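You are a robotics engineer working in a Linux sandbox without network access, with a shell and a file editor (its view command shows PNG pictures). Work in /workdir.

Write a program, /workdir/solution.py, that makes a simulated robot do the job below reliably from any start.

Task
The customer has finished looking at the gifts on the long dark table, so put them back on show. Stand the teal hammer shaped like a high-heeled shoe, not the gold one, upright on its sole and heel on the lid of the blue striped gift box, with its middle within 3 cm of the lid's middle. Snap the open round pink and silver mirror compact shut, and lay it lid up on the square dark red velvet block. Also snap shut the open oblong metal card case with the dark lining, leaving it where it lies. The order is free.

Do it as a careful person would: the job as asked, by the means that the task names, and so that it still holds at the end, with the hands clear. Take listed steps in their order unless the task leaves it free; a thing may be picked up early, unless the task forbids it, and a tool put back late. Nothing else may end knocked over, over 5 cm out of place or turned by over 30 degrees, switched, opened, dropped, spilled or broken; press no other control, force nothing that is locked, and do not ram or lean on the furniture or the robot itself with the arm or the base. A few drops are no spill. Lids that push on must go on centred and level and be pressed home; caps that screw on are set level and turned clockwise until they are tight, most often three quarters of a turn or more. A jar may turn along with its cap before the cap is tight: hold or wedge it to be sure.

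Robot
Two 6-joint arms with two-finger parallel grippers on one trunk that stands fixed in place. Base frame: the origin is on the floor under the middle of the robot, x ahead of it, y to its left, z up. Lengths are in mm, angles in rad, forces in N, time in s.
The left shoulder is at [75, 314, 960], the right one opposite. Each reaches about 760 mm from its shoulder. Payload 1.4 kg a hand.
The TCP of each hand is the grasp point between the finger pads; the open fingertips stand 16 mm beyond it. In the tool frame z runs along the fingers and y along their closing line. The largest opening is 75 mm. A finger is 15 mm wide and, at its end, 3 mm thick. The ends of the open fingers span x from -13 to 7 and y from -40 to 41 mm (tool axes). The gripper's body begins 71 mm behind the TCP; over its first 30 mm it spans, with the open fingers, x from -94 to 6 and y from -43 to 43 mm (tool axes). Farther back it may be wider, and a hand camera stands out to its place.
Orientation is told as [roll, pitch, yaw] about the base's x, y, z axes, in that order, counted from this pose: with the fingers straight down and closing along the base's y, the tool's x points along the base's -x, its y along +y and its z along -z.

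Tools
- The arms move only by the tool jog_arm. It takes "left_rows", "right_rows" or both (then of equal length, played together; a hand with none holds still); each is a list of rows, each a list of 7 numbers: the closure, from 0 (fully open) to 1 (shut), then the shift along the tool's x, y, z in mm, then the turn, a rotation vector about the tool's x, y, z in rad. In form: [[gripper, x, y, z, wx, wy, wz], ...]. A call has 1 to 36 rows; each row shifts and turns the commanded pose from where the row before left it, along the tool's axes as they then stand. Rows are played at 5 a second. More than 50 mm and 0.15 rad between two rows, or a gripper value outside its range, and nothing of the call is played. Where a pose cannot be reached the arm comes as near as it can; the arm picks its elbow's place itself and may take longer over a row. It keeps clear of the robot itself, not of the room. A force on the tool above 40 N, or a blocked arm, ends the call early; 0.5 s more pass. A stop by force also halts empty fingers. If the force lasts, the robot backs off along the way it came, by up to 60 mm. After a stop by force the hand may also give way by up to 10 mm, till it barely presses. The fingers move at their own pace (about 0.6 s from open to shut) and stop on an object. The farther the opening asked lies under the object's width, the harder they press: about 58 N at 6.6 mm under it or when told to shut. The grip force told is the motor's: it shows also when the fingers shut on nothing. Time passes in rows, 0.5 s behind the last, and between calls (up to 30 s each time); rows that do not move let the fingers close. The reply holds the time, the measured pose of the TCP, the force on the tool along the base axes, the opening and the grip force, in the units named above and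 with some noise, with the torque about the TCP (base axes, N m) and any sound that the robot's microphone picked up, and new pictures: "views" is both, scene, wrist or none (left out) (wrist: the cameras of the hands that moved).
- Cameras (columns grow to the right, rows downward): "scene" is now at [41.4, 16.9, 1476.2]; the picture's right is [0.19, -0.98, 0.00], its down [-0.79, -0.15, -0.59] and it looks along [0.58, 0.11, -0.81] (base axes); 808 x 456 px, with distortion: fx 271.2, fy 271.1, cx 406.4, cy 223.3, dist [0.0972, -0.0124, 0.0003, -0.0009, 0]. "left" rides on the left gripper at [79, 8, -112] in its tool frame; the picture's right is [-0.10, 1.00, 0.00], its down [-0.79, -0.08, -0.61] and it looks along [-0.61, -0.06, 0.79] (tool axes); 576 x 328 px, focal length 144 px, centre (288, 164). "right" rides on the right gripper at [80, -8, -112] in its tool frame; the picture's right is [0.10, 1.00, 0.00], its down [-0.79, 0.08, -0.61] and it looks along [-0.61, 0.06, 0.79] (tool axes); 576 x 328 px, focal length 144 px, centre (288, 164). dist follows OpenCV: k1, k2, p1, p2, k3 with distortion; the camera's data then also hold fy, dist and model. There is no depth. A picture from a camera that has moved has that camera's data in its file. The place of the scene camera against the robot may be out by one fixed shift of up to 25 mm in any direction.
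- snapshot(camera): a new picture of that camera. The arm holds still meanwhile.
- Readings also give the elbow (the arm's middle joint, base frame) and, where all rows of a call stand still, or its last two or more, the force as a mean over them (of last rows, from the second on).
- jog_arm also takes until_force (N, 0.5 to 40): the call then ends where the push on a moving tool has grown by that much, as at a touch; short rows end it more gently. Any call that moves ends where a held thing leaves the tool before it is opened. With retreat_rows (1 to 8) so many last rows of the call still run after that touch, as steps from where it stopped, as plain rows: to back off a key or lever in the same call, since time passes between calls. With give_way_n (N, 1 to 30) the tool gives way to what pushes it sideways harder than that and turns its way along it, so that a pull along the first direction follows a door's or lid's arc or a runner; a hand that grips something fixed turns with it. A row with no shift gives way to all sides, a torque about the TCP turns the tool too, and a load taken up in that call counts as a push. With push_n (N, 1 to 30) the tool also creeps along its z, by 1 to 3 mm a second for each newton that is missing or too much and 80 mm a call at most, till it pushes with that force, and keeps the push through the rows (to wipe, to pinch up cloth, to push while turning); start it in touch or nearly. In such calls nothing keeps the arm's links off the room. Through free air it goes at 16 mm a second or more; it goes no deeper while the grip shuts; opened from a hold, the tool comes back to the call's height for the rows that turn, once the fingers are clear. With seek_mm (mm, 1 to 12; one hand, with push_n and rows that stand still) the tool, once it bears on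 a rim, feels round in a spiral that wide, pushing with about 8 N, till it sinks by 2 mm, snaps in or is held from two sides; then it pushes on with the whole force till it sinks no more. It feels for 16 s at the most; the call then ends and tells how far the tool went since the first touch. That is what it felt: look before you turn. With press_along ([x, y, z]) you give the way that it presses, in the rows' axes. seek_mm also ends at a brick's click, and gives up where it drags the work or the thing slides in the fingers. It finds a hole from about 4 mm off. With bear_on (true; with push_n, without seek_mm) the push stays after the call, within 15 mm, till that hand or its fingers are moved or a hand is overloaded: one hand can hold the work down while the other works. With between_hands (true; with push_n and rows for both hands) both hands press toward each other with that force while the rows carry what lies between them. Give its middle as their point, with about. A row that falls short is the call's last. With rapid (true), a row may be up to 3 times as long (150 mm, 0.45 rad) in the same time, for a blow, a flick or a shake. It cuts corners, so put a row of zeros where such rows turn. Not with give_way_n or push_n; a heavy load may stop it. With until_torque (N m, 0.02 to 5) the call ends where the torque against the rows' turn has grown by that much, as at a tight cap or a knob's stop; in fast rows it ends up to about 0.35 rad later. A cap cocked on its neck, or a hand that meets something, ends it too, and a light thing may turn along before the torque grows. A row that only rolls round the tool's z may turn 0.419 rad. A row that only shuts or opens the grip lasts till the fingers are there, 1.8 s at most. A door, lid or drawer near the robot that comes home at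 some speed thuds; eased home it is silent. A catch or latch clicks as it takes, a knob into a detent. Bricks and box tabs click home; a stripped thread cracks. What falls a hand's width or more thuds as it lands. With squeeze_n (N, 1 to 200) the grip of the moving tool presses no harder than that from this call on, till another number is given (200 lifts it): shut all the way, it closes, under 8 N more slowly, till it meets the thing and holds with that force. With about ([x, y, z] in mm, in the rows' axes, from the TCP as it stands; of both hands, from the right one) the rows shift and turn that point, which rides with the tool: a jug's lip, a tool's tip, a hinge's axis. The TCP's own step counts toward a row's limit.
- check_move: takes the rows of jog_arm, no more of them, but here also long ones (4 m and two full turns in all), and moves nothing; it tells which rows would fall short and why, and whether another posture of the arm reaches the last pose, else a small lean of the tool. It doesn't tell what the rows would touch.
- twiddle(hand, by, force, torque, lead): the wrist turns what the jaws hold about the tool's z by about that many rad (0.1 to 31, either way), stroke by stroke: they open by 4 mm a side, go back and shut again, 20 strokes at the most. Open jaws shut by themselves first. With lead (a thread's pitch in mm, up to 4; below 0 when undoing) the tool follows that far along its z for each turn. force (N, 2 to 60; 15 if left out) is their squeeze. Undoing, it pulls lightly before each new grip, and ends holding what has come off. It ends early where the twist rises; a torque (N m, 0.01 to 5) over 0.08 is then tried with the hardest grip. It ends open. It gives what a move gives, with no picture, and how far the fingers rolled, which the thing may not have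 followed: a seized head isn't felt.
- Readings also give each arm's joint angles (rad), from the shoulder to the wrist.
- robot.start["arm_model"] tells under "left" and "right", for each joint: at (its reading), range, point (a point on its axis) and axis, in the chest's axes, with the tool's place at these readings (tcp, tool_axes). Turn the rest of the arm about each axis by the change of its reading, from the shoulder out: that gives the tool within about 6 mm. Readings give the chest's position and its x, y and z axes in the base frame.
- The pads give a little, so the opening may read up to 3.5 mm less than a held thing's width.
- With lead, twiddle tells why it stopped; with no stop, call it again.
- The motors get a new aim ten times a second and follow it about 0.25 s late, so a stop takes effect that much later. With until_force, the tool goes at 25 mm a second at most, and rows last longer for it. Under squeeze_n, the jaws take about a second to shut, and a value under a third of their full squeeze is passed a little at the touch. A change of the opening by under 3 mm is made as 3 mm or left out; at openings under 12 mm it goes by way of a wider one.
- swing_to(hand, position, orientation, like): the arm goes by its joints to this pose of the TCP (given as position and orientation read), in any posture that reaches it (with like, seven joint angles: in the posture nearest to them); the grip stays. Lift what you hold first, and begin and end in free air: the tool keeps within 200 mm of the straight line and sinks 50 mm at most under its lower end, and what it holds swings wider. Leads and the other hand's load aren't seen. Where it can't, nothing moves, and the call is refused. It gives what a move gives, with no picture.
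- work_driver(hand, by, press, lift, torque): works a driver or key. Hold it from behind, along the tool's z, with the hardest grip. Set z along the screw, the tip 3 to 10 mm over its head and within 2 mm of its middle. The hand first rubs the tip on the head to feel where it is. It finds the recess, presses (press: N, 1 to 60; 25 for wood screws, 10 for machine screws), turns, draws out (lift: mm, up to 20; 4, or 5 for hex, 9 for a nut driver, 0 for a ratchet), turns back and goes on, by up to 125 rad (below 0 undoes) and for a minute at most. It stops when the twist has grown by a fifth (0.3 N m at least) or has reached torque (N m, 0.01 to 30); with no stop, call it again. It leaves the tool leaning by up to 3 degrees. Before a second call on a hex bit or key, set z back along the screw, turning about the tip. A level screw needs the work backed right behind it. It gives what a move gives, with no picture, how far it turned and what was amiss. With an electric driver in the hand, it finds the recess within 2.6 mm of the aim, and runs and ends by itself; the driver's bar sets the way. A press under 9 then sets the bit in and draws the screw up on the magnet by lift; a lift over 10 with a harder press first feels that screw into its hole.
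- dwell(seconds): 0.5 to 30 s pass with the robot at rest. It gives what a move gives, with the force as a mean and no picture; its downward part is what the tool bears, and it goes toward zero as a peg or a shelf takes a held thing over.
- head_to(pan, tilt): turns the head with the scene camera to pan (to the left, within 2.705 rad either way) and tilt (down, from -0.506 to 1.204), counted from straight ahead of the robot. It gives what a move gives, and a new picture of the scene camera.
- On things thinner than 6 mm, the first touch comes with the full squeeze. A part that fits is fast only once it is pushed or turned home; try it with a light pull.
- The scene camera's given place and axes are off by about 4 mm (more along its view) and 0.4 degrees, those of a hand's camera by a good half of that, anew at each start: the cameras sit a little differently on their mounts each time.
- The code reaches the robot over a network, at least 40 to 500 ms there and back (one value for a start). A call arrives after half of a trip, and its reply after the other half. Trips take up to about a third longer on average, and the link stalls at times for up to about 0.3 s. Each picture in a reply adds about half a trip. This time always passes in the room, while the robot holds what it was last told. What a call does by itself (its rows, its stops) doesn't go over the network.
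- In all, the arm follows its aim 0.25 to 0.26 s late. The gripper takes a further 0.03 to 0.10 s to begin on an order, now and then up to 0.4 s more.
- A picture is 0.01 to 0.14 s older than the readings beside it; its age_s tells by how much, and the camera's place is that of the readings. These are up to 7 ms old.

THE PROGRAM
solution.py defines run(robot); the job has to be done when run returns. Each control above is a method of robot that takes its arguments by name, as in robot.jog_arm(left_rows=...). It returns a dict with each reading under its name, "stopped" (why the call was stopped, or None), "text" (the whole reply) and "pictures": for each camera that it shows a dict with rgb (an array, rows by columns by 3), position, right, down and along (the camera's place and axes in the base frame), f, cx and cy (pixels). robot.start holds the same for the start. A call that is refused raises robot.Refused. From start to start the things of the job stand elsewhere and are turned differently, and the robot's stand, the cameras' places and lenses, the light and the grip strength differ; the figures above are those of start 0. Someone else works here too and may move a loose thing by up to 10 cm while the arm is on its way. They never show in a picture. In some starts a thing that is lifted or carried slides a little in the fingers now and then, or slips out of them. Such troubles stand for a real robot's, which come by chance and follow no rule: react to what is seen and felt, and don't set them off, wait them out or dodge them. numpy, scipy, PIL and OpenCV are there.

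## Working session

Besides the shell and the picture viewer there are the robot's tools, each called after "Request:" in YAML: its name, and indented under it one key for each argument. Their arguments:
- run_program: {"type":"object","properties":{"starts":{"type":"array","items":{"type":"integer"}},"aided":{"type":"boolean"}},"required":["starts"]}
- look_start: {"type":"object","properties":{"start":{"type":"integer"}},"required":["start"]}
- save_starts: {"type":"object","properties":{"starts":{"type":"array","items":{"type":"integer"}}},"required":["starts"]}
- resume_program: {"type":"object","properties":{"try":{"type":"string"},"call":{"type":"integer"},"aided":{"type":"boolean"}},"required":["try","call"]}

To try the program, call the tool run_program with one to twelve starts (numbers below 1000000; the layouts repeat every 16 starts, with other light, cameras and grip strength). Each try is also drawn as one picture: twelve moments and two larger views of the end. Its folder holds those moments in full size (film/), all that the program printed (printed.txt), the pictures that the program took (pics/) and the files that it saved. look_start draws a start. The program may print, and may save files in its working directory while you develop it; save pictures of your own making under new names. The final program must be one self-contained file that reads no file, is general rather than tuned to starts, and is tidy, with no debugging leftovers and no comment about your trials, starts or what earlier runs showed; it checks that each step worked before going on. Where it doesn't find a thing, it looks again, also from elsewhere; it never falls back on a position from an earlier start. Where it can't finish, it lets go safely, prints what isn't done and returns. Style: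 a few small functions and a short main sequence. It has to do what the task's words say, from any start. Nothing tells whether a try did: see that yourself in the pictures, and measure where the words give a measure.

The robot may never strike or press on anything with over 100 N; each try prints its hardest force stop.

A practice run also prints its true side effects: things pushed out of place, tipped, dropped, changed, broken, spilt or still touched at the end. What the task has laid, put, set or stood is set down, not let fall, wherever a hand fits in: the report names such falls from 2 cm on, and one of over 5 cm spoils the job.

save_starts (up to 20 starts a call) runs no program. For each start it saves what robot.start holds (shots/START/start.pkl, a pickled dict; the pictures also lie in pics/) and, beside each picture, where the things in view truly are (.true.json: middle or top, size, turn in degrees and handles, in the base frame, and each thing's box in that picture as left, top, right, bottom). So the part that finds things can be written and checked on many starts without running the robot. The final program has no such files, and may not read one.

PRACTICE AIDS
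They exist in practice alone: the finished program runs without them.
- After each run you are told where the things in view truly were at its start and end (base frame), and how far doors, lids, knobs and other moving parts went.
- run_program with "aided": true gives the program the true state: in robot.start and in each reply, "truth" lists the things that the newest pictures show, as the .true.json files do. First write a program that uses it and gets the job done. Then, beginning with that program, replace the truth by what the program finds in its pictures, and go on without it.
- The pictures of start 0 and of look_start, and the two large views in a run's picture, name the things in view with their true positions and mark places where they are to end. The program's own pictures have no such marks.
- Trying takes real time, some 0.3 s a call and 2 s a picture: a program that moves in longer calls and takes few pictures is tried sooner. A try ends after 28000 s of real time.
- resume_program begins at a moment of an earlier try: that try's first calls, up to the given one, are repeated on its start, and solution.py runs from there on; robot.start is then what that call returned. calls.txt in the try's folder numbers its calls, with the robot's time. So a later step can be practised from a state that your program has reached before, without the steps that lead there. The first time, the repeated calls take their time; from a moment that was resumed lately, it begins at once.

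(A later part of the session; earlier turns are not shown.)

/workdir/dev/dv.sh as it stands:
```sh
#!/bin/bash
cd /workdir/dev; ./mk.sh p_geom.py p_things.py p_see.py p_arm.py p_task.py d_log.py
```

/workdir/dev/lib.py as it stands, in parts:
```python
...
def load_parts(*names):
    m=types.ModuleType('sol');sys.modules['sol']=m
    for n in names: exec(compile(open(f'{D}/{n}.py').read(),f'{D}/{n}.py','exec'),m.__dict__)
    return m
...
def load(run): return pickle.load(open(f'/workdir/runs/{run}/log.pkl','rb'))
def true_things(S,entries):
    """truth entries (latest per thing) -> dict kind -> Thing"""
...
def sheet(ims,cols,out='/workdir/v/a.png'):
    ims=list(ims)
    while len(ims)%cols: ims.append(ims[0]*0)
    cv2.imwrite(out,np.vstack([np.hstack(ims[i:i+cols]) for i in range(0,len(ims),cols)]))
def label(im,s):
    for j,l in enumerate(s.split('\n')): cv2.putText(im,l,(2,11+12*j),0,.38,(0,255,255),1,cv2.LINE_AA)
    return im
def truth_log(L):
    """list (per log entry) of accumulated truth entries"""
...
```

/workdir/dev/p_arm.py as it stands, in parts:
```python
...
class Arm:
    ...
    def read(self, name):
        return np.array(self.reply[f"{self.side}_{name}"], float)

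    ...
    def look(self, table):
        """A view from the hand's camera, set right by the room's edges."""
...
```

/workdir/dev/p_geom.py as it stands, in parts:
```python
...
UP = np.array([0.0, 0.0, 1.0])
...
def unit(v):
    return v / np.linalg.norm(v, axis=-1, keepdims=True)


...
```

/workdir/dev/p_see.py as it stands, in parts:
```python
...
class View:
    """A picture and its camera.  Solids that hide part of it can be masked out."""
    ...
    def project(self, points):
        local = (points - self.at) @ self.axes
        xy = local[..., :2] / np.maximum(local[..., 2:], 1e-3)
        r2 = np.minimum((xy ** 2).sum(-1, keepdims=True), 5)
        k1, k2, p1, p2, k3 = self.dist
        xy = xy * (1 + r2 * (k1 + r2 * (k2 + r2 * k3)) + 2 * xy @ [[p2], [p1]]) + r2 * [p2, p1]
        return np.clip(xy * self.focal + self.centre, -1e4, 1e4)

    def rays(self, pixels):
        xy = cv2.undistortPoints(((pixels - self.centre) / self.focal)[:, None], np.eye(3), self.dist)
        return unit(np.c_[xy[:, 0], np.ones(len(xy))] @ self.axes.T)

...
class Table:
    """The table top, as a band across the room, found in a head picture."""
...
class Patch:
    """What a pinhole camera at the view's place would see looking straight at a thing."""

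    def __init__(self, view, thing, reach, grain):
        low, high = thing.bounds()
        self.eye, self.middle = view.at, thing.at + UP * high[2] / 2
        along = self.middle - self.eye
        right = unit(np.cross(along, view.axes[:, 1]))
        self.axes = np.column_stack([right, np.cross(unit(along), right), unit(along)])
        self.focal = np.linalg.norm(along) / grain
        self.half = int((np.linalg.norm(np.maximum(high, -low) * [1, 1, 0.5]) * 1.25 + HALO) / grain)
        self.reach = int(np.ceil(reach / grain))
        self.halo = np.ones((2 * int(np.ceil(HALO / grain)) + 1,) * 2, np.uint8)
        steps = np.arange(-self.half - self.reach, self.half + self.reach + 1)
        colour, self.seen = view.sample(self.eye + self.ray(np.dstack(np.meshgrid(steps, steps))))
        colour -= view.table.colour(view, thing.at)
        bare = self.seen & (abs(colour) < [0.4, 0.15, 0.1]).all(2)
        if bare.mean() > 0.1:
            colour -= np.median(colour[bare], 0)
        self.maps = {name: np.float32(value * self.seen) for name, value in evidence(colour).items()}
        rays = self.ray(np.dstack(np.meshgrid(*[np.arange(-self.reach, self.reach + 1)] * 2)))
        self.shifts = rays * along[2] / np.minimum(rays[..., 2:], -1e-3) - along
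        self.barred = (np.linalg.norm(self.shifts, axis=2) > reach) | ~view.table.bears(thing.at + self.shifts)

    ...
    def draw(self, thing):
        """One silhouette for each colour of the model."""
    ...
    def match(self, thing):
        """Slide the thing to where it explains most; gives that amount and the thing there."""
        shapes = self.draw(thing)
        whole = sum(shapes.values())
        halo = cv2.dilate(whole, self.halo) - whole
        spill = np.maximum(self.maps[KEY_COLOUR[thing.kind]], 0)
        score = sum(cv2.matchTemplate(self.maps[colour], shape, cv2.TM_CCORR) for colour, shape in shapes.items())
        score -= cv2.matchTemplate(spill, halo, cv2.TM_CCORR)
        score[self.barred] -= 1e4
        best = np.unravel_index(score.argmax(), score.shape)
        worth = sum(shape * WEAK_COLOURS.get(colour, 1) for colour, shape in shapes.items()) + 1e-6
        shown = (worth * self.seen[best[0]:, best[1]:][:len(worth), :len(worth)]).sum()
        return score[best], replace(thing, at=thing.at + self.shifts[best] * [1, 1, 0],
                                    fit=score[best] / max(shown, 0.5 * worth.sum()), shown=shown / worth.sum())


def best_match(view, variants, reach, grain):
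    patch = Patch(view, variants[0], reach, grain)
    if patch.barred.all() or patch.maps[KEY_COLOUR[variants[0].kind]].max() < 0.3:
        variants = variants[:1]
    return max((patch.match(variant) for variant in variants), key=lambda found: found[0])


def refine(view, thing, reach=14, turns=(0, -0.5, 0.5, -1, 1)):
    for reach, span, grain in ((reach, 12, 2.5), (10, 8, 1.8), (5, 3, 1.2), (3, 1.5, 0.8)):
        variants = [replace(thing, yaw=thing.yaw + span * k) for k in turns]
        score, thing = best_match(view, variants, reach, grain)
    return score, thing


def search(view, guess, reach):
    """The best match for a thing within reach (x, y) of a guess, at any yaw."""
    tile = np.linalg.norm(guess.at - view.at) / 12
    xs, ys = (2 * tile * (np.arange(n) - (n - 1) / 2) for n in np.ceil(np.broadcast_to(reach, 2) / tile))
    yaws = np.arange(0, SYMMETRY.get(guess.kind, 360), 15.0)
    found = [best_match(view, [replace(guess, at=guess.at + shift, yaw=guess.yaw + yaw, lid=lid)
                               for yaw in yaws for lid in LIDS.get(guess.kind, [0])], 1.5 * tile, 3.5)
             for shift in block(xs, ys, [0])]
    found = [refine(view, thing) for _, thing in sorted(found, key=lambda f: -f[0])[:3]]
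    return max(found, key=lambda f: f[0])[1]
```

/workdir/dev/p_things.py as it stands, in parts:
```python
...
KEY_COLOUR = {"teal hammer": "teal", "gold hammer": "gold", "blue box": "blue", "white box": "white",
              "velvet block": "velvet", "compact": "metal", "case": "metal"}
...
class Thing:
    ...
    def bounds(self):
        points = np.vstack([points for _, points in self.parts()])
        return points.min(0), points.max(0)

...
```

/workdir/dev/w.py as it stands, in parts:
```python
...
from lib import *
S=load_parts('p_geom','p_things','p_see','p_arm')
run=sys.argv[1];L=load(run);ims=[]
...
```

Request:
run_program:
  starts: [0,2,3,4,5,6]
  aided: true

```text
start 0: the program ran to its end; ended at 361 s after 163 calls; force stops 0; side effects: none; picture: runs/008_start0/film.png
truly, at the start (base frame, mm): shoe hammer middle [522.0, 503.0, 798.0], turned 0.0 degrees; stock box lid middle [540.0, 202.0, 823.0], turned -90.0 degrees; pink mirror compact lid middle [453.0, -72.0, 793.0], turned to 100.1 degrees (shut 0.0, open 115.0); mirror compact middle [442.0, -105.0, 763.0], turned -19.0 degrees; velvet plinth middle [601.0, -16.0, 775.0], turned -152.0 degrees; teal card case lid middle [380.0, 245.0, 803.0], turned to 100.0 degrees (shut 0.0, open 115.0); shoe hammer middle [505.0, 572.0, 798.0], turned 0.0 degrees; card case middle [380.0, 202.0, 765.0], turned -90.0 degrees; velvet corner middle [589.0, -58.0, 791.0], turned to 14.0 degrees (shut 0.0, open 26.0); order pad middle [420.0, 726.0, 766.0], turned -86.0 degrees; stock box middle [540.0, 202.0, 794.0], turned -90.0 degrees
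truly, at the end (base frame, mm): shoe hammer middle [557.0, 181.0, 871.0], turned -62.0 degrees; stock box lid middle [541.0, 202.0, 823.0], turned -90.0 degrees; pink mirror compact lid middle [610.0, -15.0, 800.0], turned to -0.0 degrees (shut 0.0, open 115.0); mirror compact middle [610.0, -15.0, 793.0], turned -7.0 degrees; velvet plinth middle [601.0, -16.0, 775.0], turned -151.0 degrees; teal card case lid middle [380.0, 245.0, 803.0], turned to 100.0 degrees (shut 0.0, open 115.0); shoe hammer middle [505.0, 572.0, 798.0], turned 0.0 degrees; order pad middle [420.0, 726.0, 766.0], turned -86.0 degrees; stock box lid middle [500.0, -526.0, 815.0], turned -89.0 degrees; stock box middle [500.0, -526.0, 790.0], turned -89.0 degrees
truly, parts that move: pink mirror compact lid turns from 0 (shut) to 115 (open) degrees: 100.1 at the start, -0 to 100.1 on the way, -0 at the end; teal card case lid turns from 0 (shut) to 115 (open) degrees: 100 at the start, 100 to 100 on the way, 100 at the end; velvet corner turns from 0 (shut) to 26 (open) degrees: 14 at the start, 14 to 14 on the way, 14 at the end; brass tack slides from 0 (shut) to 9 (open) mm: 0 at the start, 0 to 0 on the way, 0 at the end

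start 2: the program ran to its end; ended at 367 s after 214 calls; force stops 0; side effects: none; picture: runs/008_start2/film.png
truly, at the start (base frame, mm): shoe hammer middle [572.0, 263.0, 798.0], turned 0.0 degrees; stock box lid middle [612.0, 80.0, 823.0], turned -90.0 degrees; pink mirror compact lid middle [396.0, -294.0, 793.0], turned to 100.1 degrees (shut 0.0, open 115.0); mirror compact middle [426.0, -276.0, 763.0], turned 120.0 degrees; velvet plinth middle [593.0, -186.0, 775.0], turned 154.0 degrees; teal card case lid middle [452.0, 123.0, 803.0], turned to 100.0 degrees (shut 0.0, open 115.0); shoe hammer middle [577.0, 450.0, 798.0], turned 0.0 degrees; velvet corner middle [552.0, -200.0, 791.0], turned to 14.0 degrees (shut 0.0, open 26.0); card case middle [452.0, 80.0, 765.0], turned -90.0 degrees; order pad middle [420.0, 726.0, 766.0], turned -86.0 degrees
truly, at the end (base frame, mm): shoe hammer middle [571.0, 263.0, 798.0], turned 0.0 degrees; stock box lid middle [612.0, 80.0, 823.0], turned -90.0 degrees; pink mirror compact lid middle [591.0, -188.0, 800.0], turned to -0.0 degrees (shut 0.0, open 115.0); mirror compact middle [591.0, -188.0, 793.0], turned 132.0 degrees; velvet plinth middle [593.0, -186.0, 775.0], turned 154.0 degrees; teal card case lid middle [452.0, 123.0, 803.0], turned to 100.0 degrees (shut 0.0, open 115.0); order pad middle [421.0, 727.0, 766.0], turned -86.0 degrees; stock box lid middle [500.0, -526.0, 815.0], turned -89.0 degrees; stock box middle [500.0, -526.0, 790.0], turned -89.0 degrees
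truly, parts that move: pink mirror compact lid turns from 0 (shut) to 115 (open) degrees: 100.1 at the start, -0 to 100.1 on the way, -0 at the end; teal card case lid turns from 0 (shut) to 115 (open) degrees: 100 at the start, 100 to 100 on the way, 100 at the end; velvet corner turns from 0 (shut) to 26 (open) degrees: 14 at the start, 14 to 14 on the way, 14 at the end; brass tack slides from 0 (shut) to 9 (open) mm: 0 at the start, 0 to 0 on the way, 0 at the end

start 3: the program ran to its end; ended at 505 s after 275 calls; force stops 0; side effects: hammer shelf was dropped, not set down; shoe hammer was let fall 7 cm into its place; mirror compact was let fall 3 cm into its place; picture: runs/008_start3/film.png
truly, at the start (base frame, mm): shoe hammer middle [686.0, 121.0, 798.0], turned 0.0 degrees; stock box lid middle [640.0, -66.0, 823.0], turned -90.0 degrees; pink mirror compact lid middle [546.0, -388.0, 793.0], turned to 100.1 degrees (shut 0.0, open 115.0); mirror compact middle [513.0, -378.0, 763.0], turned -107.0 degrees; velvet plinth middle [714.0, -361.0, 775.0], turned 146.0 degrees; teal card case lid middle [480.0, -23.0, 803.0], turned to 100.0 degrees (shut 0.0, open 115.0); shoe hammer middle [605.0, 304.0, 798.0], turned 0.0 degrees; card case middle [480.0, -66.0, 765.0], turned -90.0 degrees; stock box lid middle [600.0, -526.0, 815.0], turned -89.0 degrees
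truly, at the end (base frame, mm): shoe hammer middle [695.0, 133.0, 798.0], turned -8.0 degrees; stock box lid middle [640.0, -66.0, 823.0], turned -90.0 degrees; pink mirror compact lid middle [448.0, -360.0, 770.0], turned to -0.0 degrees (shut 0.0, open 115.0); mirror compact middle [448.0, -360.0, 763.0], turned -109.0 degrees; velvet plinth middle [714.0, -361.0, 775.0], turned 146.0 degrees; teal card case lid middle [480.0, -23.0, 803.0], turned to 100.0 degrees (shut 0.0, open 115.0)
truly, parts that move: pink mirror compact lid turns from 0 (shut) to 115 (open) degrees: 100.1 at the start, -0 to 100.1 on the way, -0 at the end; teal card case lid turns from 0 (shut) to 115 (open) degrees: 100 at the start, 100 to 100 on the way, 100 at the end; velvet corner turns from 0 (shut) to 26 (open) degrees: 14 at the start, 14 to 14 on the way, 14 at the end

start 4: the program ran to its end; ended at 439 s after 223 calls; force stops 0; side effects: velvet corner was changed; picture: runs/008_start4/film.png
truly, at the start (base frame, mm): shoe hammer middle [688.0, 261.0, 798.0], turned 0.0 degrees; stock box lid middle [660.0, 80.0, 823.0], turned -90.0 degrees; pink mirror compact lid middle [431.0, -142.0, 793.0], turned to 100.1 degrees (shut 0.0, open 115.0); mirror compact middle [421.0, -109.0, 763.0], turned -163.0 degrees; velvet plinth middle [639.0, -123.0, 775.0], turned 58.0 degrees; teal card case lid middle [500.0, 123.0, 803.0], turned to 100.0 degrees (shut 0.0, open 115.0); card case middle [500.0, 80.0, 765.0], turned -90.0 degrees; velvet corner middle [629.0, -81.0, 791.0], turned to 14.0 degrees (shut 0.0, open 26.0); shoe hammer middle [625.0, 450.0, 798.0], turned 0.0 degrees; order pad middle [470.0, 726.0, 766.0], turned -86.0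 degrees
truly, at the end (base frame, mm): shoe hammer middle [677.0, 67.0, 871.0], turned -62.0 degrees; stock box lid middle [660.0, 80.0, 823.0], turned -90.0 degrees; pink mirror compact lid middle [644.0, -124.0, 800.0], turned to -0.0 degrees (shut 0.0, open 115.0); mirror compact middle [644.0, -124.0, 793.0], turned 143.0 degrees; velvet plinth middle [639.0, -123.0, 775.0], turned 58.0 degrees; teal card case lid middle [500.0, 123.0, 803.0], turned to 100.0 degrees (shut 0.0, open 115.0); order pad middle [476.0, 733.0, 766.0], turned -86.0 degrees; stock box lid middle [550.0, -526.0, 815.0], turned -89.0 degrees
truly, parts that move: pink mirror compact lid turns from 0 (shut) to 115 (open) degrees: 100.1 at the start, -0 to 100.1 on the way, -0 at the end; teal card case lid turns from 0 (shut) to 115 (open) degrees: 100 at the start, 100 to 100 on the way, 100 at the end; velvet corner turns from 0 (shut) to 26 (open) degrees: 14 at the start, -0 to 14 on the way, -0 at the end; brass tack slides from 0 (shut) to 9 (open) mm: 0 at the start, 0 to 0 on the way, 0 at the end

start 5: the program ran to its end; ended at 286 s after 150 calls; force stops 0; side effects: none; picture: runs/008_start5/film.png
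truly, at the start (base frame, mm): shoe hammer middle [586.0, 410.0, 798.0], turned 0.0 degrees; stock box lid middle [640.0, 162.0, 823.0], turned -90.0 degrees; pink mirror compact lid middle [490.0, -166.0, 793.0], turned to 100.1 degrees (shut 0.0, open 115.0); mirror compact middle [485.0, -201.0, 763.0], turned -9.0 degrees; velvet plinth middle [670.0, -131.0, 775.0], turned 95.0 degrees; teal card case lid middle [480.0, 205.0, 803.0], turned to 100.0 degrees (shut 0.0, open 115.0); shoe hammer middle [605.0, 532.0, 798.0], turned 0.0 degrees; velvet corner middle [637.0, -103.0, 791.0], turned to 14.0 degrees (shut 0.0, open 26.0); card case middle [480.0, 162.0, 765.0], turned -90.0 degrees; order pad middle [520.0, 726.0, 766.0], turned -86.0 degrees
truly, at the end (base frame, mm): shoe hammer middle [586.0, 410.0, 798.0], turned 0.0 degrees; stock box lid middle [640.0, 162.0, 823.0], turned -90.0 degrees; pink mirror compact lid middle [488.0, -221.0, 770.0], turned to -0.0 degrees (shut 0.0, open 115.0); velvet plinth middle [670.0, -131.0, 775.0], turned 95.0 degrees; teal card case lid middle [480.0, 205.0, 803.0], turned to 100.0 degrees (shut 0.0, open 115.0)
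truly, parts that move: pink mirror compact lid turns from 0 (shut) to 115 (open) degrees: 100.1 at the start, -0 to 100.1 on the way, -0 at the end; teal card case lid turns from 0 (shut) to 115 (open) degrees: 100 at the start, 100 to 100 on the way, 100 at the end; velvet corner turns from 0 (shut) to 26 (open) degrees: 14 at the start, 14 to 14 on the way, 14 at the end

start 6: the program ran to its end; ended at 274 s after 139 calls; force stops 0; side effects: none; picture: runs/008_start6/film.png
truly, at the start (base frame, mm): shoe hammer middle [457.0, 230.0, 798.0], turned 0.0 degrees; stock box lid middle [627.0, 80.0, 823.0], turned -90.0 degrees; pink mirror compact lid middle [552.0, -77.0, 793.0], turned to 100.1 degrees (shut 0.0, open 115.0); mirror compact middle [527.0, -101.0, 763.0], turned -46.0 degrees; velvet plinth middle [648.0, -266.0, 775.0], turned -18.0 degrees; teal card case lid middle [467.0, 123.0, 803.0], turned to 100.0 degrees (shut 0.0, open 115.0); shoe hammer middle [592.0, 450.0, 798.0], turned 0.0 degrees; card case middle [467.0, 80.0, 765.0], turned -90.0 degrees; order pad middle [470.0, 726.0, 766.0], turned -86.0 degrees
truly, at the end (base frame, mm): shoe hammer middle [640.0, 69.0, 871.0], turned -62.0 degrees; stock box lid middle [627.0, 80.0, 823.0], turned -90.0 degrees; pink mirror compact lid middle [647.0, -270.0, 800.0], turned to -0.0 degrees (shut 0.0, open 115.0); mirror compact middle [647.0, -270.0, 793.0], turned -45.0 degrees; velvet plinth middle [648.0, -267.0, 775.0], turned -18.0 degrees; teal card case lid middle [467.0, 123.0, 803.0], turned to 100.0 degrees (shut 0.0, open 115.0); order pad middle [470.0, 726.0, 766.0], turned -86.0 degrees; stock box lid middle [550.0, -526.0, 815.0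], turned -89.0 degrees
truly, parts that move: pink mirror compact lid turns from 0 (shut) to 115 (open) degrees: 100.1 at the start, -0 to 100.1 on the way, -0 at the end; teal card case lid turns from 0 (shut) to 115 (open) degrees: 100 at the start, 100 to 100 on the way, 100 at the end; velvet corner turns from 0 (shut) to 26 (open) degrees: 14 at the start, 13.9 to 14 on the way, 13.9 at the end; brass tack slides from 0 (shut) to 9 (open) mm: 0 at the start, 0 to 0 on the way, 0 at the end
```

```bash
cd /workdir; for s in 0 2 3 5; do echo == $s; grep -v "survey\|click$" runs/008_start$s/trace.txt | cut -c1-150 | head -48; done
```

```text
== 0
9 spot case case (626 658 760) yaw 54 lid 50 fit 0.62 shown 1.00
9 plan [597. 626. 836.] h32 t48
17 MISS left [-5.3 -3.2 -9.7]
19   ! stopped in row 9 (left hand): the arm was blocked (hand on something outside); the commanded pose is now the measured one
25 touch case 63.2 
26   ! row 4 (row 4: the arm is stretched; short by 12.0 mm and 0.017 rad)
30 spot case case (636 678 760) yaw 38 lid 50 fit 0.73 shown 1.00
30 plan [601. 652. 836.] h33 t48
38 MISS left [ -5.6  -4.2 -10.7]
40   ! stopped in row 9 (left hand): the arm was blocked (hand on something outside); the commanded pose is now the measured one
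43   ! row 1 (row 1: the arm is stretched; short by 10.0 mm and 0.0 rad)
43 touch case 80.0 
44   ! row 2 (row 2: the arm is stretched; short by 15.0 mm and 0.017 rad)
48 spot case case (657 669 760) yaw 26 lid 100 fit 0.71 shown 1.00
48 not done: it is out of reach
54 spot compact compact (443 -104 760) yaw -104 lid 100 fit 0.84 shown 1.00
54 plan [455. -43. 812.] h27 t8
70 spot compact compact (443 -124 760) yaw -101 lid 0 fit 0.63 shown 1.00
73 spot block velvet block (604 -16 760) yaw 30 lid 0 fit 0.61 shown 1.00
76 spot compact compact (446 -127 760) yaw -102 lid 0 fit 0.62 shown 1.00
76 plan [ 439. -130.  773.] h24 t40 [598. -19. 803.] h28 t40
80 check compact (444 -125 760) yaw -102 lid 0 fit 0.52 shown 1.00 [-1.2  1.7  0. ]
89 table 2.0
90 check compact (437 -128 760) yaw -102 lid 0 fit 0.58 shown 1.00 [-7.7 -2.8  0. ]
91 grip compact 52.1 [1.2 3.7 3.8]
94 lifted 52.1
98 over 52.1
106 down 5.0 [6. 4. 6.] 52.1
112 spot compact compact (623 -7 790) yaw -168 lid 100 fit 0.36 shown 1.00
115 spot compact compact (626 -7 790) yaw -148 lid 100 fit 0.32 shown 1.00
118 spot compact compact (614 -12 790) yaw -90 lid 0 fit 0.62 shown 1.00
125 spot box blue box (545 196 760) yaw 88 lid 0 fit 0.74 shown 0.88
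128 spot hammer teal hammer (521 507 760) yaw 0 lid 0 fit 0.58 shown 1.00
128 plan [491. 507. 812.] h-0 t36 [534. 215. 885.] h-62 t36
132 check teal hammer (525 506 760) yaw 0 lid 0 fit 0.56 shown 1.00 [ 3.8 -1.1  0. ]
135 check teal hammer (528 506 760) yaw 0 lid 0 fit 0.63 shown 0.99 [ 6.7 -1.   0. ]
136 grip hammer 27.4 [-0.5  0.3 -0.7]
140 lifted 26.4
143 over 26.4
152 down 10.6 [ 3.6 -3.9 11.7] 26.4
159 spot hammer teal hammer (559 175 833) yaw -62 lid 0 fit 0.43 shown 1.00
== 2
8 spot case case (405 709 760) yaw 66 lid 50 fit 0.72 shown 1.00
8 plan [387. 675. 841.] h50 t24
25 touch case -4.7 
30 spot case case (405 710 760) yaw 63 lid 50 fit 0.71 shown 1.00
30 plan [386. 676. 841.] h50 t24
45 touch case -5.1 
50 spot case case (403 709 760) yaw 76 lid 50 fit 0.71 shown 1.00
50 plan [390. 672. 841.] h50 t24
64 touch case -4.7 
69 spot case case (403 708 760) yaw 78 lid 50 fit 0.72 shown 1.00
69 plan [391. 671. 841.] h50 t24
84 touch case -4.8 
89 spot case case (403 709 760) yaw 76 lid 50 fit 0.71 shown 1.00
89 plan [390. 672. 841.] h50 t24
106 touch case -4.6 
108 not done: the case doesn't stay shut
114 spot compact compact (425 -275 760) yaw 33 lid 100 fit 0.91 shown 1.00
114 plan [ 369. -311.  812.] h4 t-0
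131 spot compact compact (435 -271 760) yaw -146 lid 0 fit 0.72 shown 1.00
134 spot block velvet block (590 -188 760) yaw 66 lid 0 fit 0.53 shown 1.00
137 spot compact compact (435 -271 760) yaw -146 lid 0 fit 0.69 shown 1.00
137 plan [ 429. -271.  775.] h4 t25 [ 584. -189.  805.] h12 t25
141 check compact (432 -270 760) yaw -146 lid 0 fit 0.56 shown 1.00 [-3.1  0.4  0. ]
150 table -1.9
151 check compact (425 -270 760) yaw -146 lid 0 fit 0.45 shown 1.00 [-6.6  0.5  0. ]
152 grip compact 52.5 [-1.  -0.2 -1.7]
155 lifted 52.5
158 over 52.5
167 down -1.2 [ 3.2  1.  -0.8] 52.5
173 spot compact compact (591 -186 790) yaw -130 lid 0 fit 0.71 shown 1.00
180 spot box blue box (617 85 760) yaw 92 lid 0 fit 0.65 shown 0.98
183 spot hammer teal hammer (696 179 760) yaw -115 lid 0 fit 0.44 shown 0.72
190 spot hammer teal hammer (696 164 760) yaw -132 lid 0 fit 0.16 shown 0.99
193 spot hammer teal hammer (571 261 760) yaw 3 lid 0 fit 0.48 shown 0.52
197 spot hammer teal hammer (574 265 760) yaw 0 lid 0 fit 0.43 shown 1.00
197 plan [544. 265. 812.] h1 t48 [605. 104. 885.] h-58 t48
201 check teal hammer (567 267 760) yaw 0 lid 0 fit 0.32 shown 0.96 [-6.9  1.6  0. ]
204 check teal hammer (571 266 760) yaw 0 lid 0 fit 0.48 shown 1.00 [-3.   0.1  0. ]
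205 grip hammer 0.0 [-0.5 -0.2  0.8]
208 lifted 0.0
210 not done: the hammer slipped
== 3
9 spot case case (493 711 760) yaw 78 lid 50 fit 0.62 shown 1.00
9 plan [479. 673. 839.] h44 t32
23 touch case -0.0 
28 spot case case (503 722 760) yaw 54 lid 100 fit 0.62 shown 0.99
28 plan [451. 653. 820.] h44 t40
41 touch case 0.9 
46 spot case case (506 725 760) yaw 53 lid 100 fit 0.64 shown 0.99
46 plan [451. 657. 820.] h44 t40
58 touch case 1.0 
63 spot case case (497 710 760) yaw 29 lid 50 fit 0.55 shown 1.00
63 plan [461. 687. 838.] h43 t40
77 touch case 0.2 
82 spot case case (500 726 760) yaw 50 lid 100 fit 0.60 shown 0.99
82 plan [444. 660. 820.] h44 t40
95 touch case 0.7 
97 not done: the case doesn't stay shut
103 spot compact compact (516 -378 760) yaw 158 lid 100 fit 0.82 shown 1.00
103 plan [ 568. -401.  810.] h-10 t24
116 touch compact -4.8 
121 spot compact compact (467 -364 760) yaw 4 lid 100 fit 0.73 shown 1.00
124 spot compact compact (460 -361 760) yaw 168 lid 50 fit 0.89 shown 1.00
124 plan [ 484. -366.  830.] h-9 t8
142 spot compact compact (459 -364 760) yaw 162 lid 0 fit 0.78 shown 1.00
145 spot block velvet block (715 -362 760) yaw 59 lid 0 fit 0.32 shown 1.00
148 spot block velvet block (713 -362 760) yaw 58 lid 0 fit 0.34 shown 1.00
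151 spot block velvet block (717 -365 760) yaw 54 lid 0 fit 0.50 shown 1.00
154 spot compact compact (459 -362 760) yaw 164 lid 0 fit 0.80 shown 1.00
154 plan [ 452. -361.  772.] h-9 t45 [ 709. -364.  802.] h-6 t45
158 check compact (457 -360 760) yaw 164 lid 0 fit 0.63 shown 1.00 [-2.6  1.7  0. ]
166 table -1.0
167 check compact (437 -364 760) yaw 164 lid 0 fit 0.25 shown 0.96 [-19.7  -3.5   0. ]
172 spot compact compact (459 -362 760) yaw 164 lid 0 fit 0.79 shown 1.00
172 plan [ 452. -361.  772.] h-9 t45 [ 709. -364.  802.] h-6 t45
176 check compact (458 -363 760) yaw 164 lid 0 fit 0.63 shown 1.00 [-1.1 -1.4  0. ]
186 table -1.3
187 check compact (438 -366 760) yaw 164 lid 0 fit 0.19 shown 0.98 [-20.   -2.5   0. ]
192 spot compact compact (460 -364 760) yaw 159 lid 0 fit 0.79 shown 1.00
192 plan [ 452. -363.  772.] h-9 t45 [ 709. -364.  802.] h-6 t45
196 check compact (457 -361 760) yaw 159 lid 0 fit 0.63 shown 1.00 [-2.7  2.3  0. ]
205 table -1.2
206 check compact (445 -361 760) yaw 159 lid 0 fit 0.27 shown 1.00 [-12.2   0.6   0. ]
211 spot compact compact (459 -362 760) yaw 164 lid 0 fit 0.80 shown 1.00
211 plan [ 452. -361.  772.] h-9 t45 [ 709. -364.  802.] h-6 t45
215 check compact (456 -361 760) yaw 164 lid 0 fit 0.60 shown 1.00 [-2.7  0.9  0. ]
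224 table -1.0
225 check compact (444 -362 760) yaw 164 lid 0 fit 0.29 shown 1.00 [-12.   -1.5   0. ]
226 grip compact 52.4 [ 1.3  0.6 -0.3]
227   ! stopped in row 5 (right hand): the held thing left the tool; the commanded pose is now the measured one
== 5
10 spot case case (497 689 760) yaw 94 lid 0 fit 0.79 shown 1.00
10 plan [487. 699. 805.] h42 t40
29 touch case -10.0 
34 spot case case (496 687 760) yaw 93 lid 0 fit 0.77 shown 1.00
40 spot compact compact (489 -205 760) yaw -96 lid 100 fit 0.88 shown 1.00
40 plan [ 491. -142.  812.] h12 t8
56 spot compact compact (491 -223 760) yaw -88 lid 0 fit 0.68 shown 1.00
60 spot block velvet block (671 -138 760) yaw 2 lid 0 fit 0.51 shown 1.00
63 spot compact compact (491 -225 760) yaw -88 lid 0 fit 0.66 shown 1.00
63 plan [ 485. -230.  772.] h40 t45 [ 664. -140.  802.] h15 t45
67 check compact (488 -228 760) yaw -88 lid 0 fit 0.32 shown 1.00 [-3.3 -2.4  0. ]
76 table 0.2
77 check compact (484 -235 760) yaw -88 lid 0 fit 0.16 shown 0.98 [-3.8 -7.5  0. ]
82 spot compact compact (489 -223 760) yaw -89 lid 0 fit 0.66 shown 1.00
82 plan [ 484. -228.  772.] h40 t45 [ 664. -140.  802.] h15 t45
86 check compact (487 -227 760) yaw -89 lid 0 fit 0.30 shown 1.00 [-2.7 -4.5  0. ]
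95 table 0.3
96 check compact (485 -236 760) yaw -89 lid 0 fit 0.20 shown 0.96 [-1.6 -8.9  0. ]
101 spot compact compact (492 -223 760) yaw -92 lid 0 fit 0.63 shown 1.00
101 plan [ 487. -227.  772.] h40 t45 [ 664. -140.  802.] h15 t45
105 check compact (487 -228 760) yaw -92 lid 0 fit 0.30 shown 1.00 [-5.  -5.5  0. ]
115 table -0.1
116 check compact (485 -236 760) yaw -92 lid 0 fit 0.18 shown 0.97 [-2.4 -8.4  0. ]
121 spot compact compact (493 -223 760) yaw -92 lid 0 fit 0.63 shown 1.00
121 plan [ 487. -228.  772.] h40 t45 [ 664. -140.  802.] h15 t45
125 check compact (488 -228 760) yaw -92 lid 0 fit 0.31 shown 1.00 [-4.4 -4.7  0. ]
134 table 0.2
135 check compact (484 -225 760) yaw -92 lid 0 fit 0.26 shown 0.99 [-4.4  2.4  0. ]
144 spot box blue box (636 168 760) yaw 92 lid 0 fit 0.56 shown 0.96
147 spot hammer teal hammer (743 546 760) yaw 172 lid 0 fit 0.45 shown 0.49
147 not done: it is out of reach
```

```bash
cd /workdir
grep -v "survey\|click$" runs/008_start3/trace.txt | cut -c1-150 | tail -n +49;  grep -v "survey\|click$" runs/008_start4/trace.txt | cut -c1-150 | grep -v case; cd dev; cat > w2.py <<'E'
# w2.py run:idx,idx ... 
from lib import *
ims=[];box=(0,260,110,470);sc=1
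for a in sys.argv[1:]:
    if a.startswith('box='): box=tuple(map(int,a[4:].split(',')));continue
    if a.startswith('sc='): sc=float(a[3:]);continue
    run,ii=a.split(':');L=load(run)
    for i in map(int,ii.split(',')):
        for c,p in L[i][2].get('pictures',{}).items():
            im=p['rgb'][...,::-1];im=im[box[0]:box[1],box[2]:box[3]] if c!='scene' else cv2.resize(im[100:330,200:520],(box[3]-box[2],box[1]-box[0]))
            im=cv2.resize(im,None,fx=sc,fy=sc,interpolation=cv2.INTER_CUBIC)
            ims.append(label((255*(im/255)**.75).astype(np.uint8).copy(),f'{run} {i}'))
sheet(ims,min(int(1850/ims[0].shape[1]),len(ims)))
E
python3 w2.py box=0,220,180,400 sc=1.6 008_start2:183,201,204,208 008_start0:135,140,143,153 008_start3:158,167 008_start5:67,77,147 008_start0:90,112
```

```text
230 lifted 0.0
232 not done: the compact slipped
239 spot box blue box (645 -67 760) yaw 89 lid 0 fit 0.73 shown 1.00
242 spot hammer teal hammer (688 122 760) yaw -1 lid 0 fit 0.47 shown 1.00
242 plan [658. 123. 812.] h-1 t60 [632. -50. 885.] h-51 t60
246 check teal hammer (686 119 760) yaw -1 lid 0 fit 0.63 shown 0.86 [-2.3 -3.   0. ]
248 check teal hammer (668 121 760) yaw -1 lid 0 fit 0.30 shown 0.95 [-19.9  -0.9   0. ]
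253 spot hammer teal hammer (686 122 760) yaw -1 lid 0 fit 0.48 shown 1.00
253 plan [656. 123. 812.] h-1 t60 [632. -50. 885.] h-51 t60
257 check teal hammer (685 119 760) yaw -1 lid 0 fit 0.67 shown 0.94 [-1.3 -2.4  0. ]
259 check teal hammer (672 121 760) yaw -1 lid 0 fit 0.41 shown 0.96 [-14.4  -1.3   0. ]
260 grip hammer 27.4 [ 0.6 -1.2 -0.1]
265 lifted 27.4
266   ! stopped in row 5 (left hand): the held thing left the tool; the commanded pose is now the measured one
269 over 0.0
271   ! row 6 (row 6: the arm is stretched; short by 12.0 mm and 0.0 rad)
271 not done: the hammer slipped
9 plan [431. 689. 839.] h48 t32
28 plan [432. 695. 839.] h48 t32
47 plan [428. 698. 839.] h48 t32
68 plan [433. 699. 839.] h48 t32
88 plan [432. 700. 839.] h48 t32
110 spot compact compact (418 -100 760) yaw 108 lid 100 fit 0.85 shown 1.00
110 plan [ 436. -163.  812.] h29 t-0
129 spot compact compact (418 -91 760) yaw 116 lid 0 fit 0.71 shown 1.00
133 spot block velvet block (649 -117 760) yaw 58 lid 0 fit 0.75 shown 1.00
136 spot compact compact (417 -87 760) yaw 116 lid 0 fit 0.73 shown 1.00
136 plan [416. -94. 774.] h76 t35 [ 643. -118.  804.] h17 t35
140 check compact (420 -75 760) yaw 116 lid 0 fit 0.79 shown 1.00 [ 2.9 12.4  0. ]
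150 table 8.8
151 check compact (420 -66 760) yaw 116 lid 0 fit 0.70 shown 1.00 [-0.2  8.2  0. ]
152 grip compact 52.1 [ 2.7 12.9 10.8]
155 lifted 52.1
159 over 51.7
167 down 15.8 [ 8.   1.6 16.7] 51.7
173 spot compact compact (618 -123 790) yaw 25 lid 50 fit 0.50 shown 1.00
180 spot box blue box (674 64 760) yaw 79 lid 0 fit 0.69 shown 0.98
183 spot hammer teal hammer (692 260 760) yaw 0 lid 0 fit 0.52 shown 1.00
183 plan [662. 260. 812.] h0 t60 [664.  84. 885.] h-61 t60
187 check teal hammer (703 257 760) yaw 0 lid 0 fit 0.57 shown 1.00 [11.4 -3.7  0. ]
193 check teal hammer (689 259 760) yaw 0 lid 0 fit 0.34 shown 0.98 [-3.1 -1.4  0. ]
194 grip hammer 25.8 [ 3.9 -0.5  7.1]
200 lifted 25.8
203 over 25.8
211 down 6.0 [ 3.8 -3.4  7.2] 25.8
218 spot hammer teal hammer (689 59 833) yaw -65 lid 0 fit 0.51 shown 1.00
```

View /workdir/v/a.png

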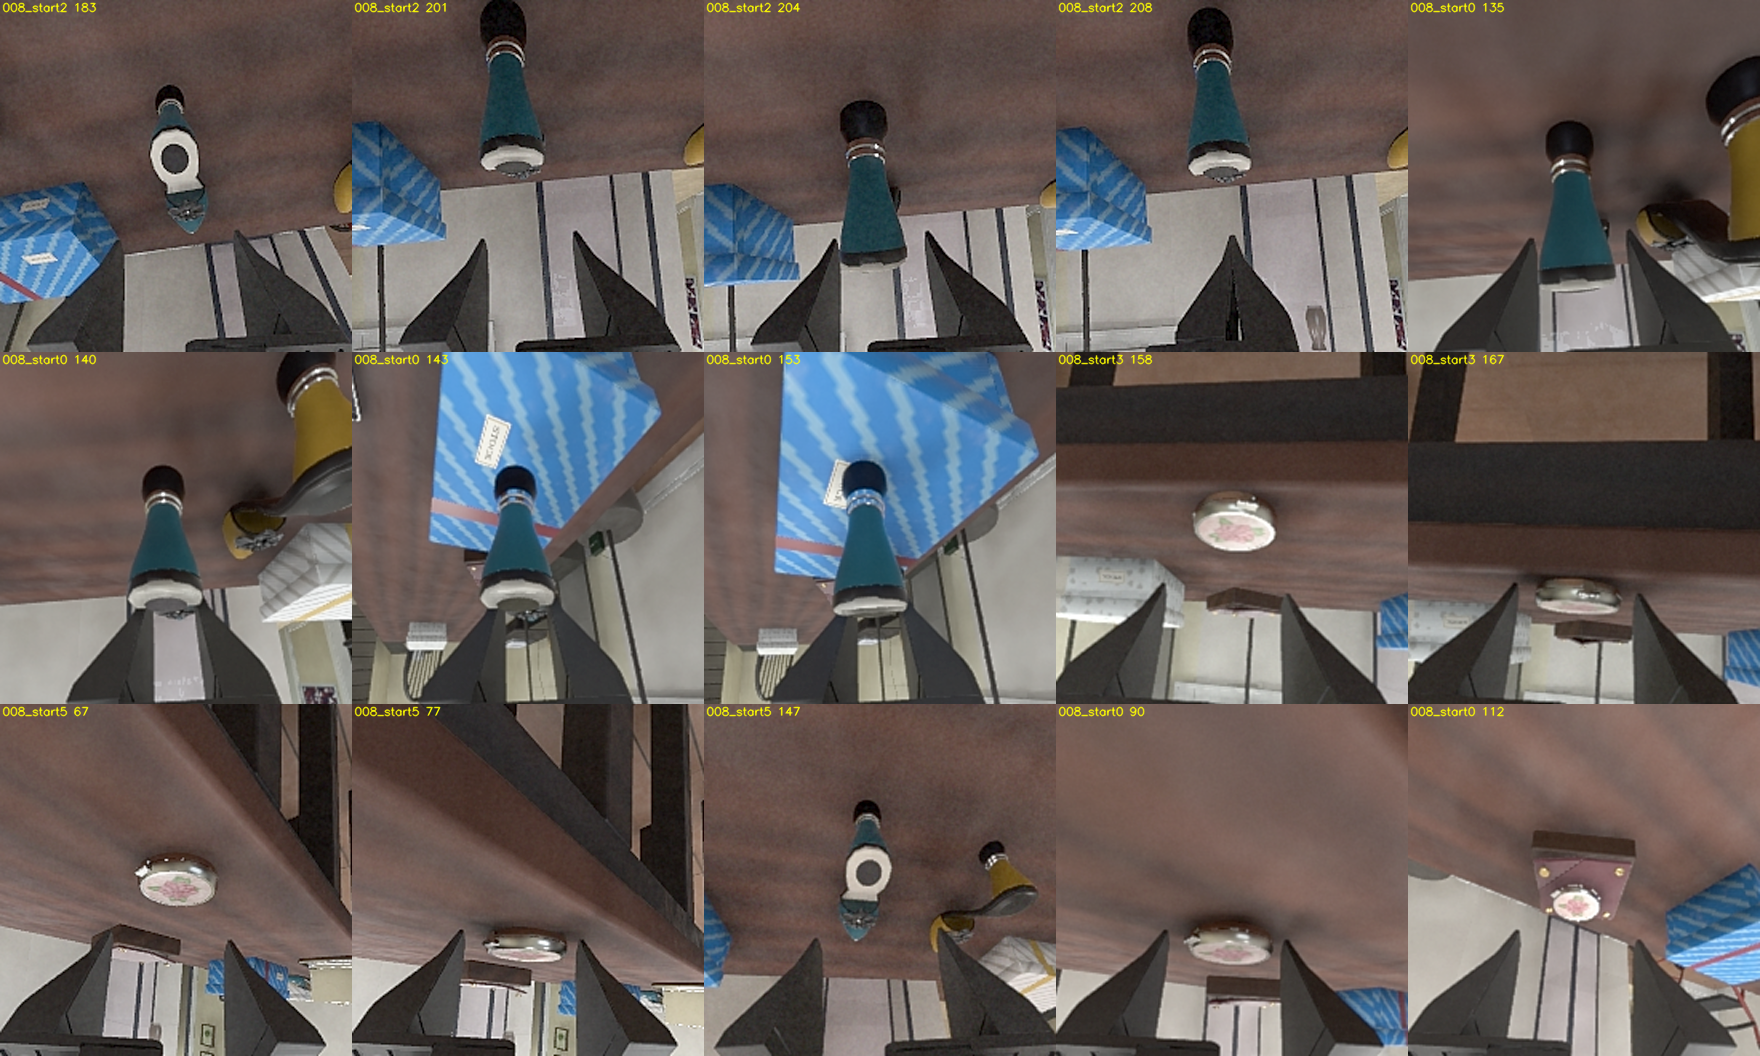

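```bash
cd /workdir/dev; cat >> lib.py <<'E'
class Fake:
    def __init__(s,start): s.start=start
    def jog_arm(s,**k): return s.o
def replay(S,run):
    """yields (i, arm, view, true things) for every hand picture, with the arm's skew learnt as in the run"""
    L=load(run);TL=truth_log(L);r=Fake(L[0][2])
    sc=[o['pictures']['scene'] for n,k,o in L[1:] if 'scene' in o.get('pictures',{})]
    tab=S.Table(S.View(sc[0]));A={s:S.Arm(r,s) for s in('left','right')}
    for i,(n,k,o) in enumerate(L):
        for side,a in A.items():
            if i and side in o.get('pictures',{}):
                r.o=o;a.reply=o;yield i,a,a.look(tab),true_things(S,TL[i])
def explain(S,view,thing,n=230):
    """picture | picture with outlines | score per pixel"""
    P=S.Patch(view,thing,1,.6);sh=P.draw(thing);st=np.arange(-P.half,P.half+1)
    px=view.project(P.eye+P.ray(np.dstack(np.meshgrid(st,st)))).astype(np.float32)
    im=cv2.remap(view.rgb,px,None,cv2.INTER_CUBIC)[...,::-1];im=(255*(im/255)**.7).astype(np.uint8)
    c=lambda m:m[P.reach:-P.reach,P.reach:-P.reach]
    e=sum(c(P.maps[k])*m for k,m in sh.items());whole=sum(sh.values());e=e-np.maximum(c(P.maps[S.KEY_COLOUR[thing.kind]]),0)*(cv2.dilate(whole,P.halo)-whole)
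    E=np.dstack([e*0,np.clip(e,0,1),np.clip(-e,0,1)])*255
    ys,xs=np.nonzero(whole);h=max(np.ptp(ys),np.ptp(xs))/2+18;M=np.array([[n/2/h,0,n/2-n/2/h*(xs.min()+xs.max())/2],[0,n/2/h,n/2-n/2/h*(ys.min()+ys.max())/2]])
    W=lambda a:cv2.warpAffine(a,M,(n,n))
    im=W(np.ascontiguousarray(im));o=im.copy()
    for k,m in sh.items(): cv2.drawContours(o,cv2.findContours(np.uint8(W(m)>.5),cv2.RETR_LIST,cv2.CHAIN_APPROX_NONE)[0],-1,(0,255,0) if k in('other','mirror','dark') else (255,0,255),1)
    return np.hstack([im,o,W(E.astype(np.uint8))])[::-1,::-1].copy()
E
python3 - <<'E'
s=open('p_see.py').read()
s=s.replace('def __init__(self, view, thing, reach, grain):','def __init__(self, view, thing, reach, grain, afloat=False):')
s=s.replace('''        self.shifts = rays * along[2] / np.minimum(rays[..., 2:], -1e-3) - along
''','''        self.shifts = rays * (grain if afloat else along[2] / np.minimum(rays[..., 2:], -1e-3)) - along
''').replace('self.shifts[best] * [1, 1, 0]','self.shifts[best].round(6)')
s=s.replace('''def best_match(view, variants, reach, grain):
    patch = Patch(view, variants[0], reach, grain)''','''def best_match(view, variants, reach, grain, afloat=False):
    patch = Patch(view, variants[0], reach, grain, afloat)''')
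s=s.replace('''def search(''','''def refine_afloat(view, thing):
    """Place a thing that is seen from close by without taking its height as known."""
    for reach, span, grain in ((25, 14, 2.0), (6, 7, 1.2), (3, 3, 0.7), (2, 1.5, 0.5)):
        ray = unit(thing.at + UP * thing.bounds()[1] / 2 - view.at)
        variants = [replace(thing, at=thing.at + ray * span * k) for k in (0, -0.5, 0.5, -1, 1)]
        thing = best_match(view, variants, reach, grain, afloat=True)[1]
    return thing


def search(''')
open('p_see.py','w').write(s)
E
cat > x1.py <<'E'
from lib import *
S=load_parts('p_geom','p_things','p_see','p_arm')
ims=[]
for a in sys.argv[2:]:
    run,ii=a.split(':');ii=list(map(int,ii.split(',')))
    for i,arm,v,T in replay(S,run):
        if i in ii:
            t=T[sys.argv[1]];f=S.refine_afloat(v,t);f=S.refine(v,f,6)[1] if np.linalg.norm(t.at-v.at)>200 else f
            ims.append(label(explain(S,v,f,205),f'{run} {i} fit {f.fit:.2f} {(f.at-t.at).round(1)}'))
        if i>=max(ii): break
sheet(ims,3)
E
python3 x1.py "teal hammer" 008_start2:183,201,204 008_start0:128,132,135 008_start3:242,246,248 008_start4:183,187,193 007_start1:102,106,109
```

```text
(no output)
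```

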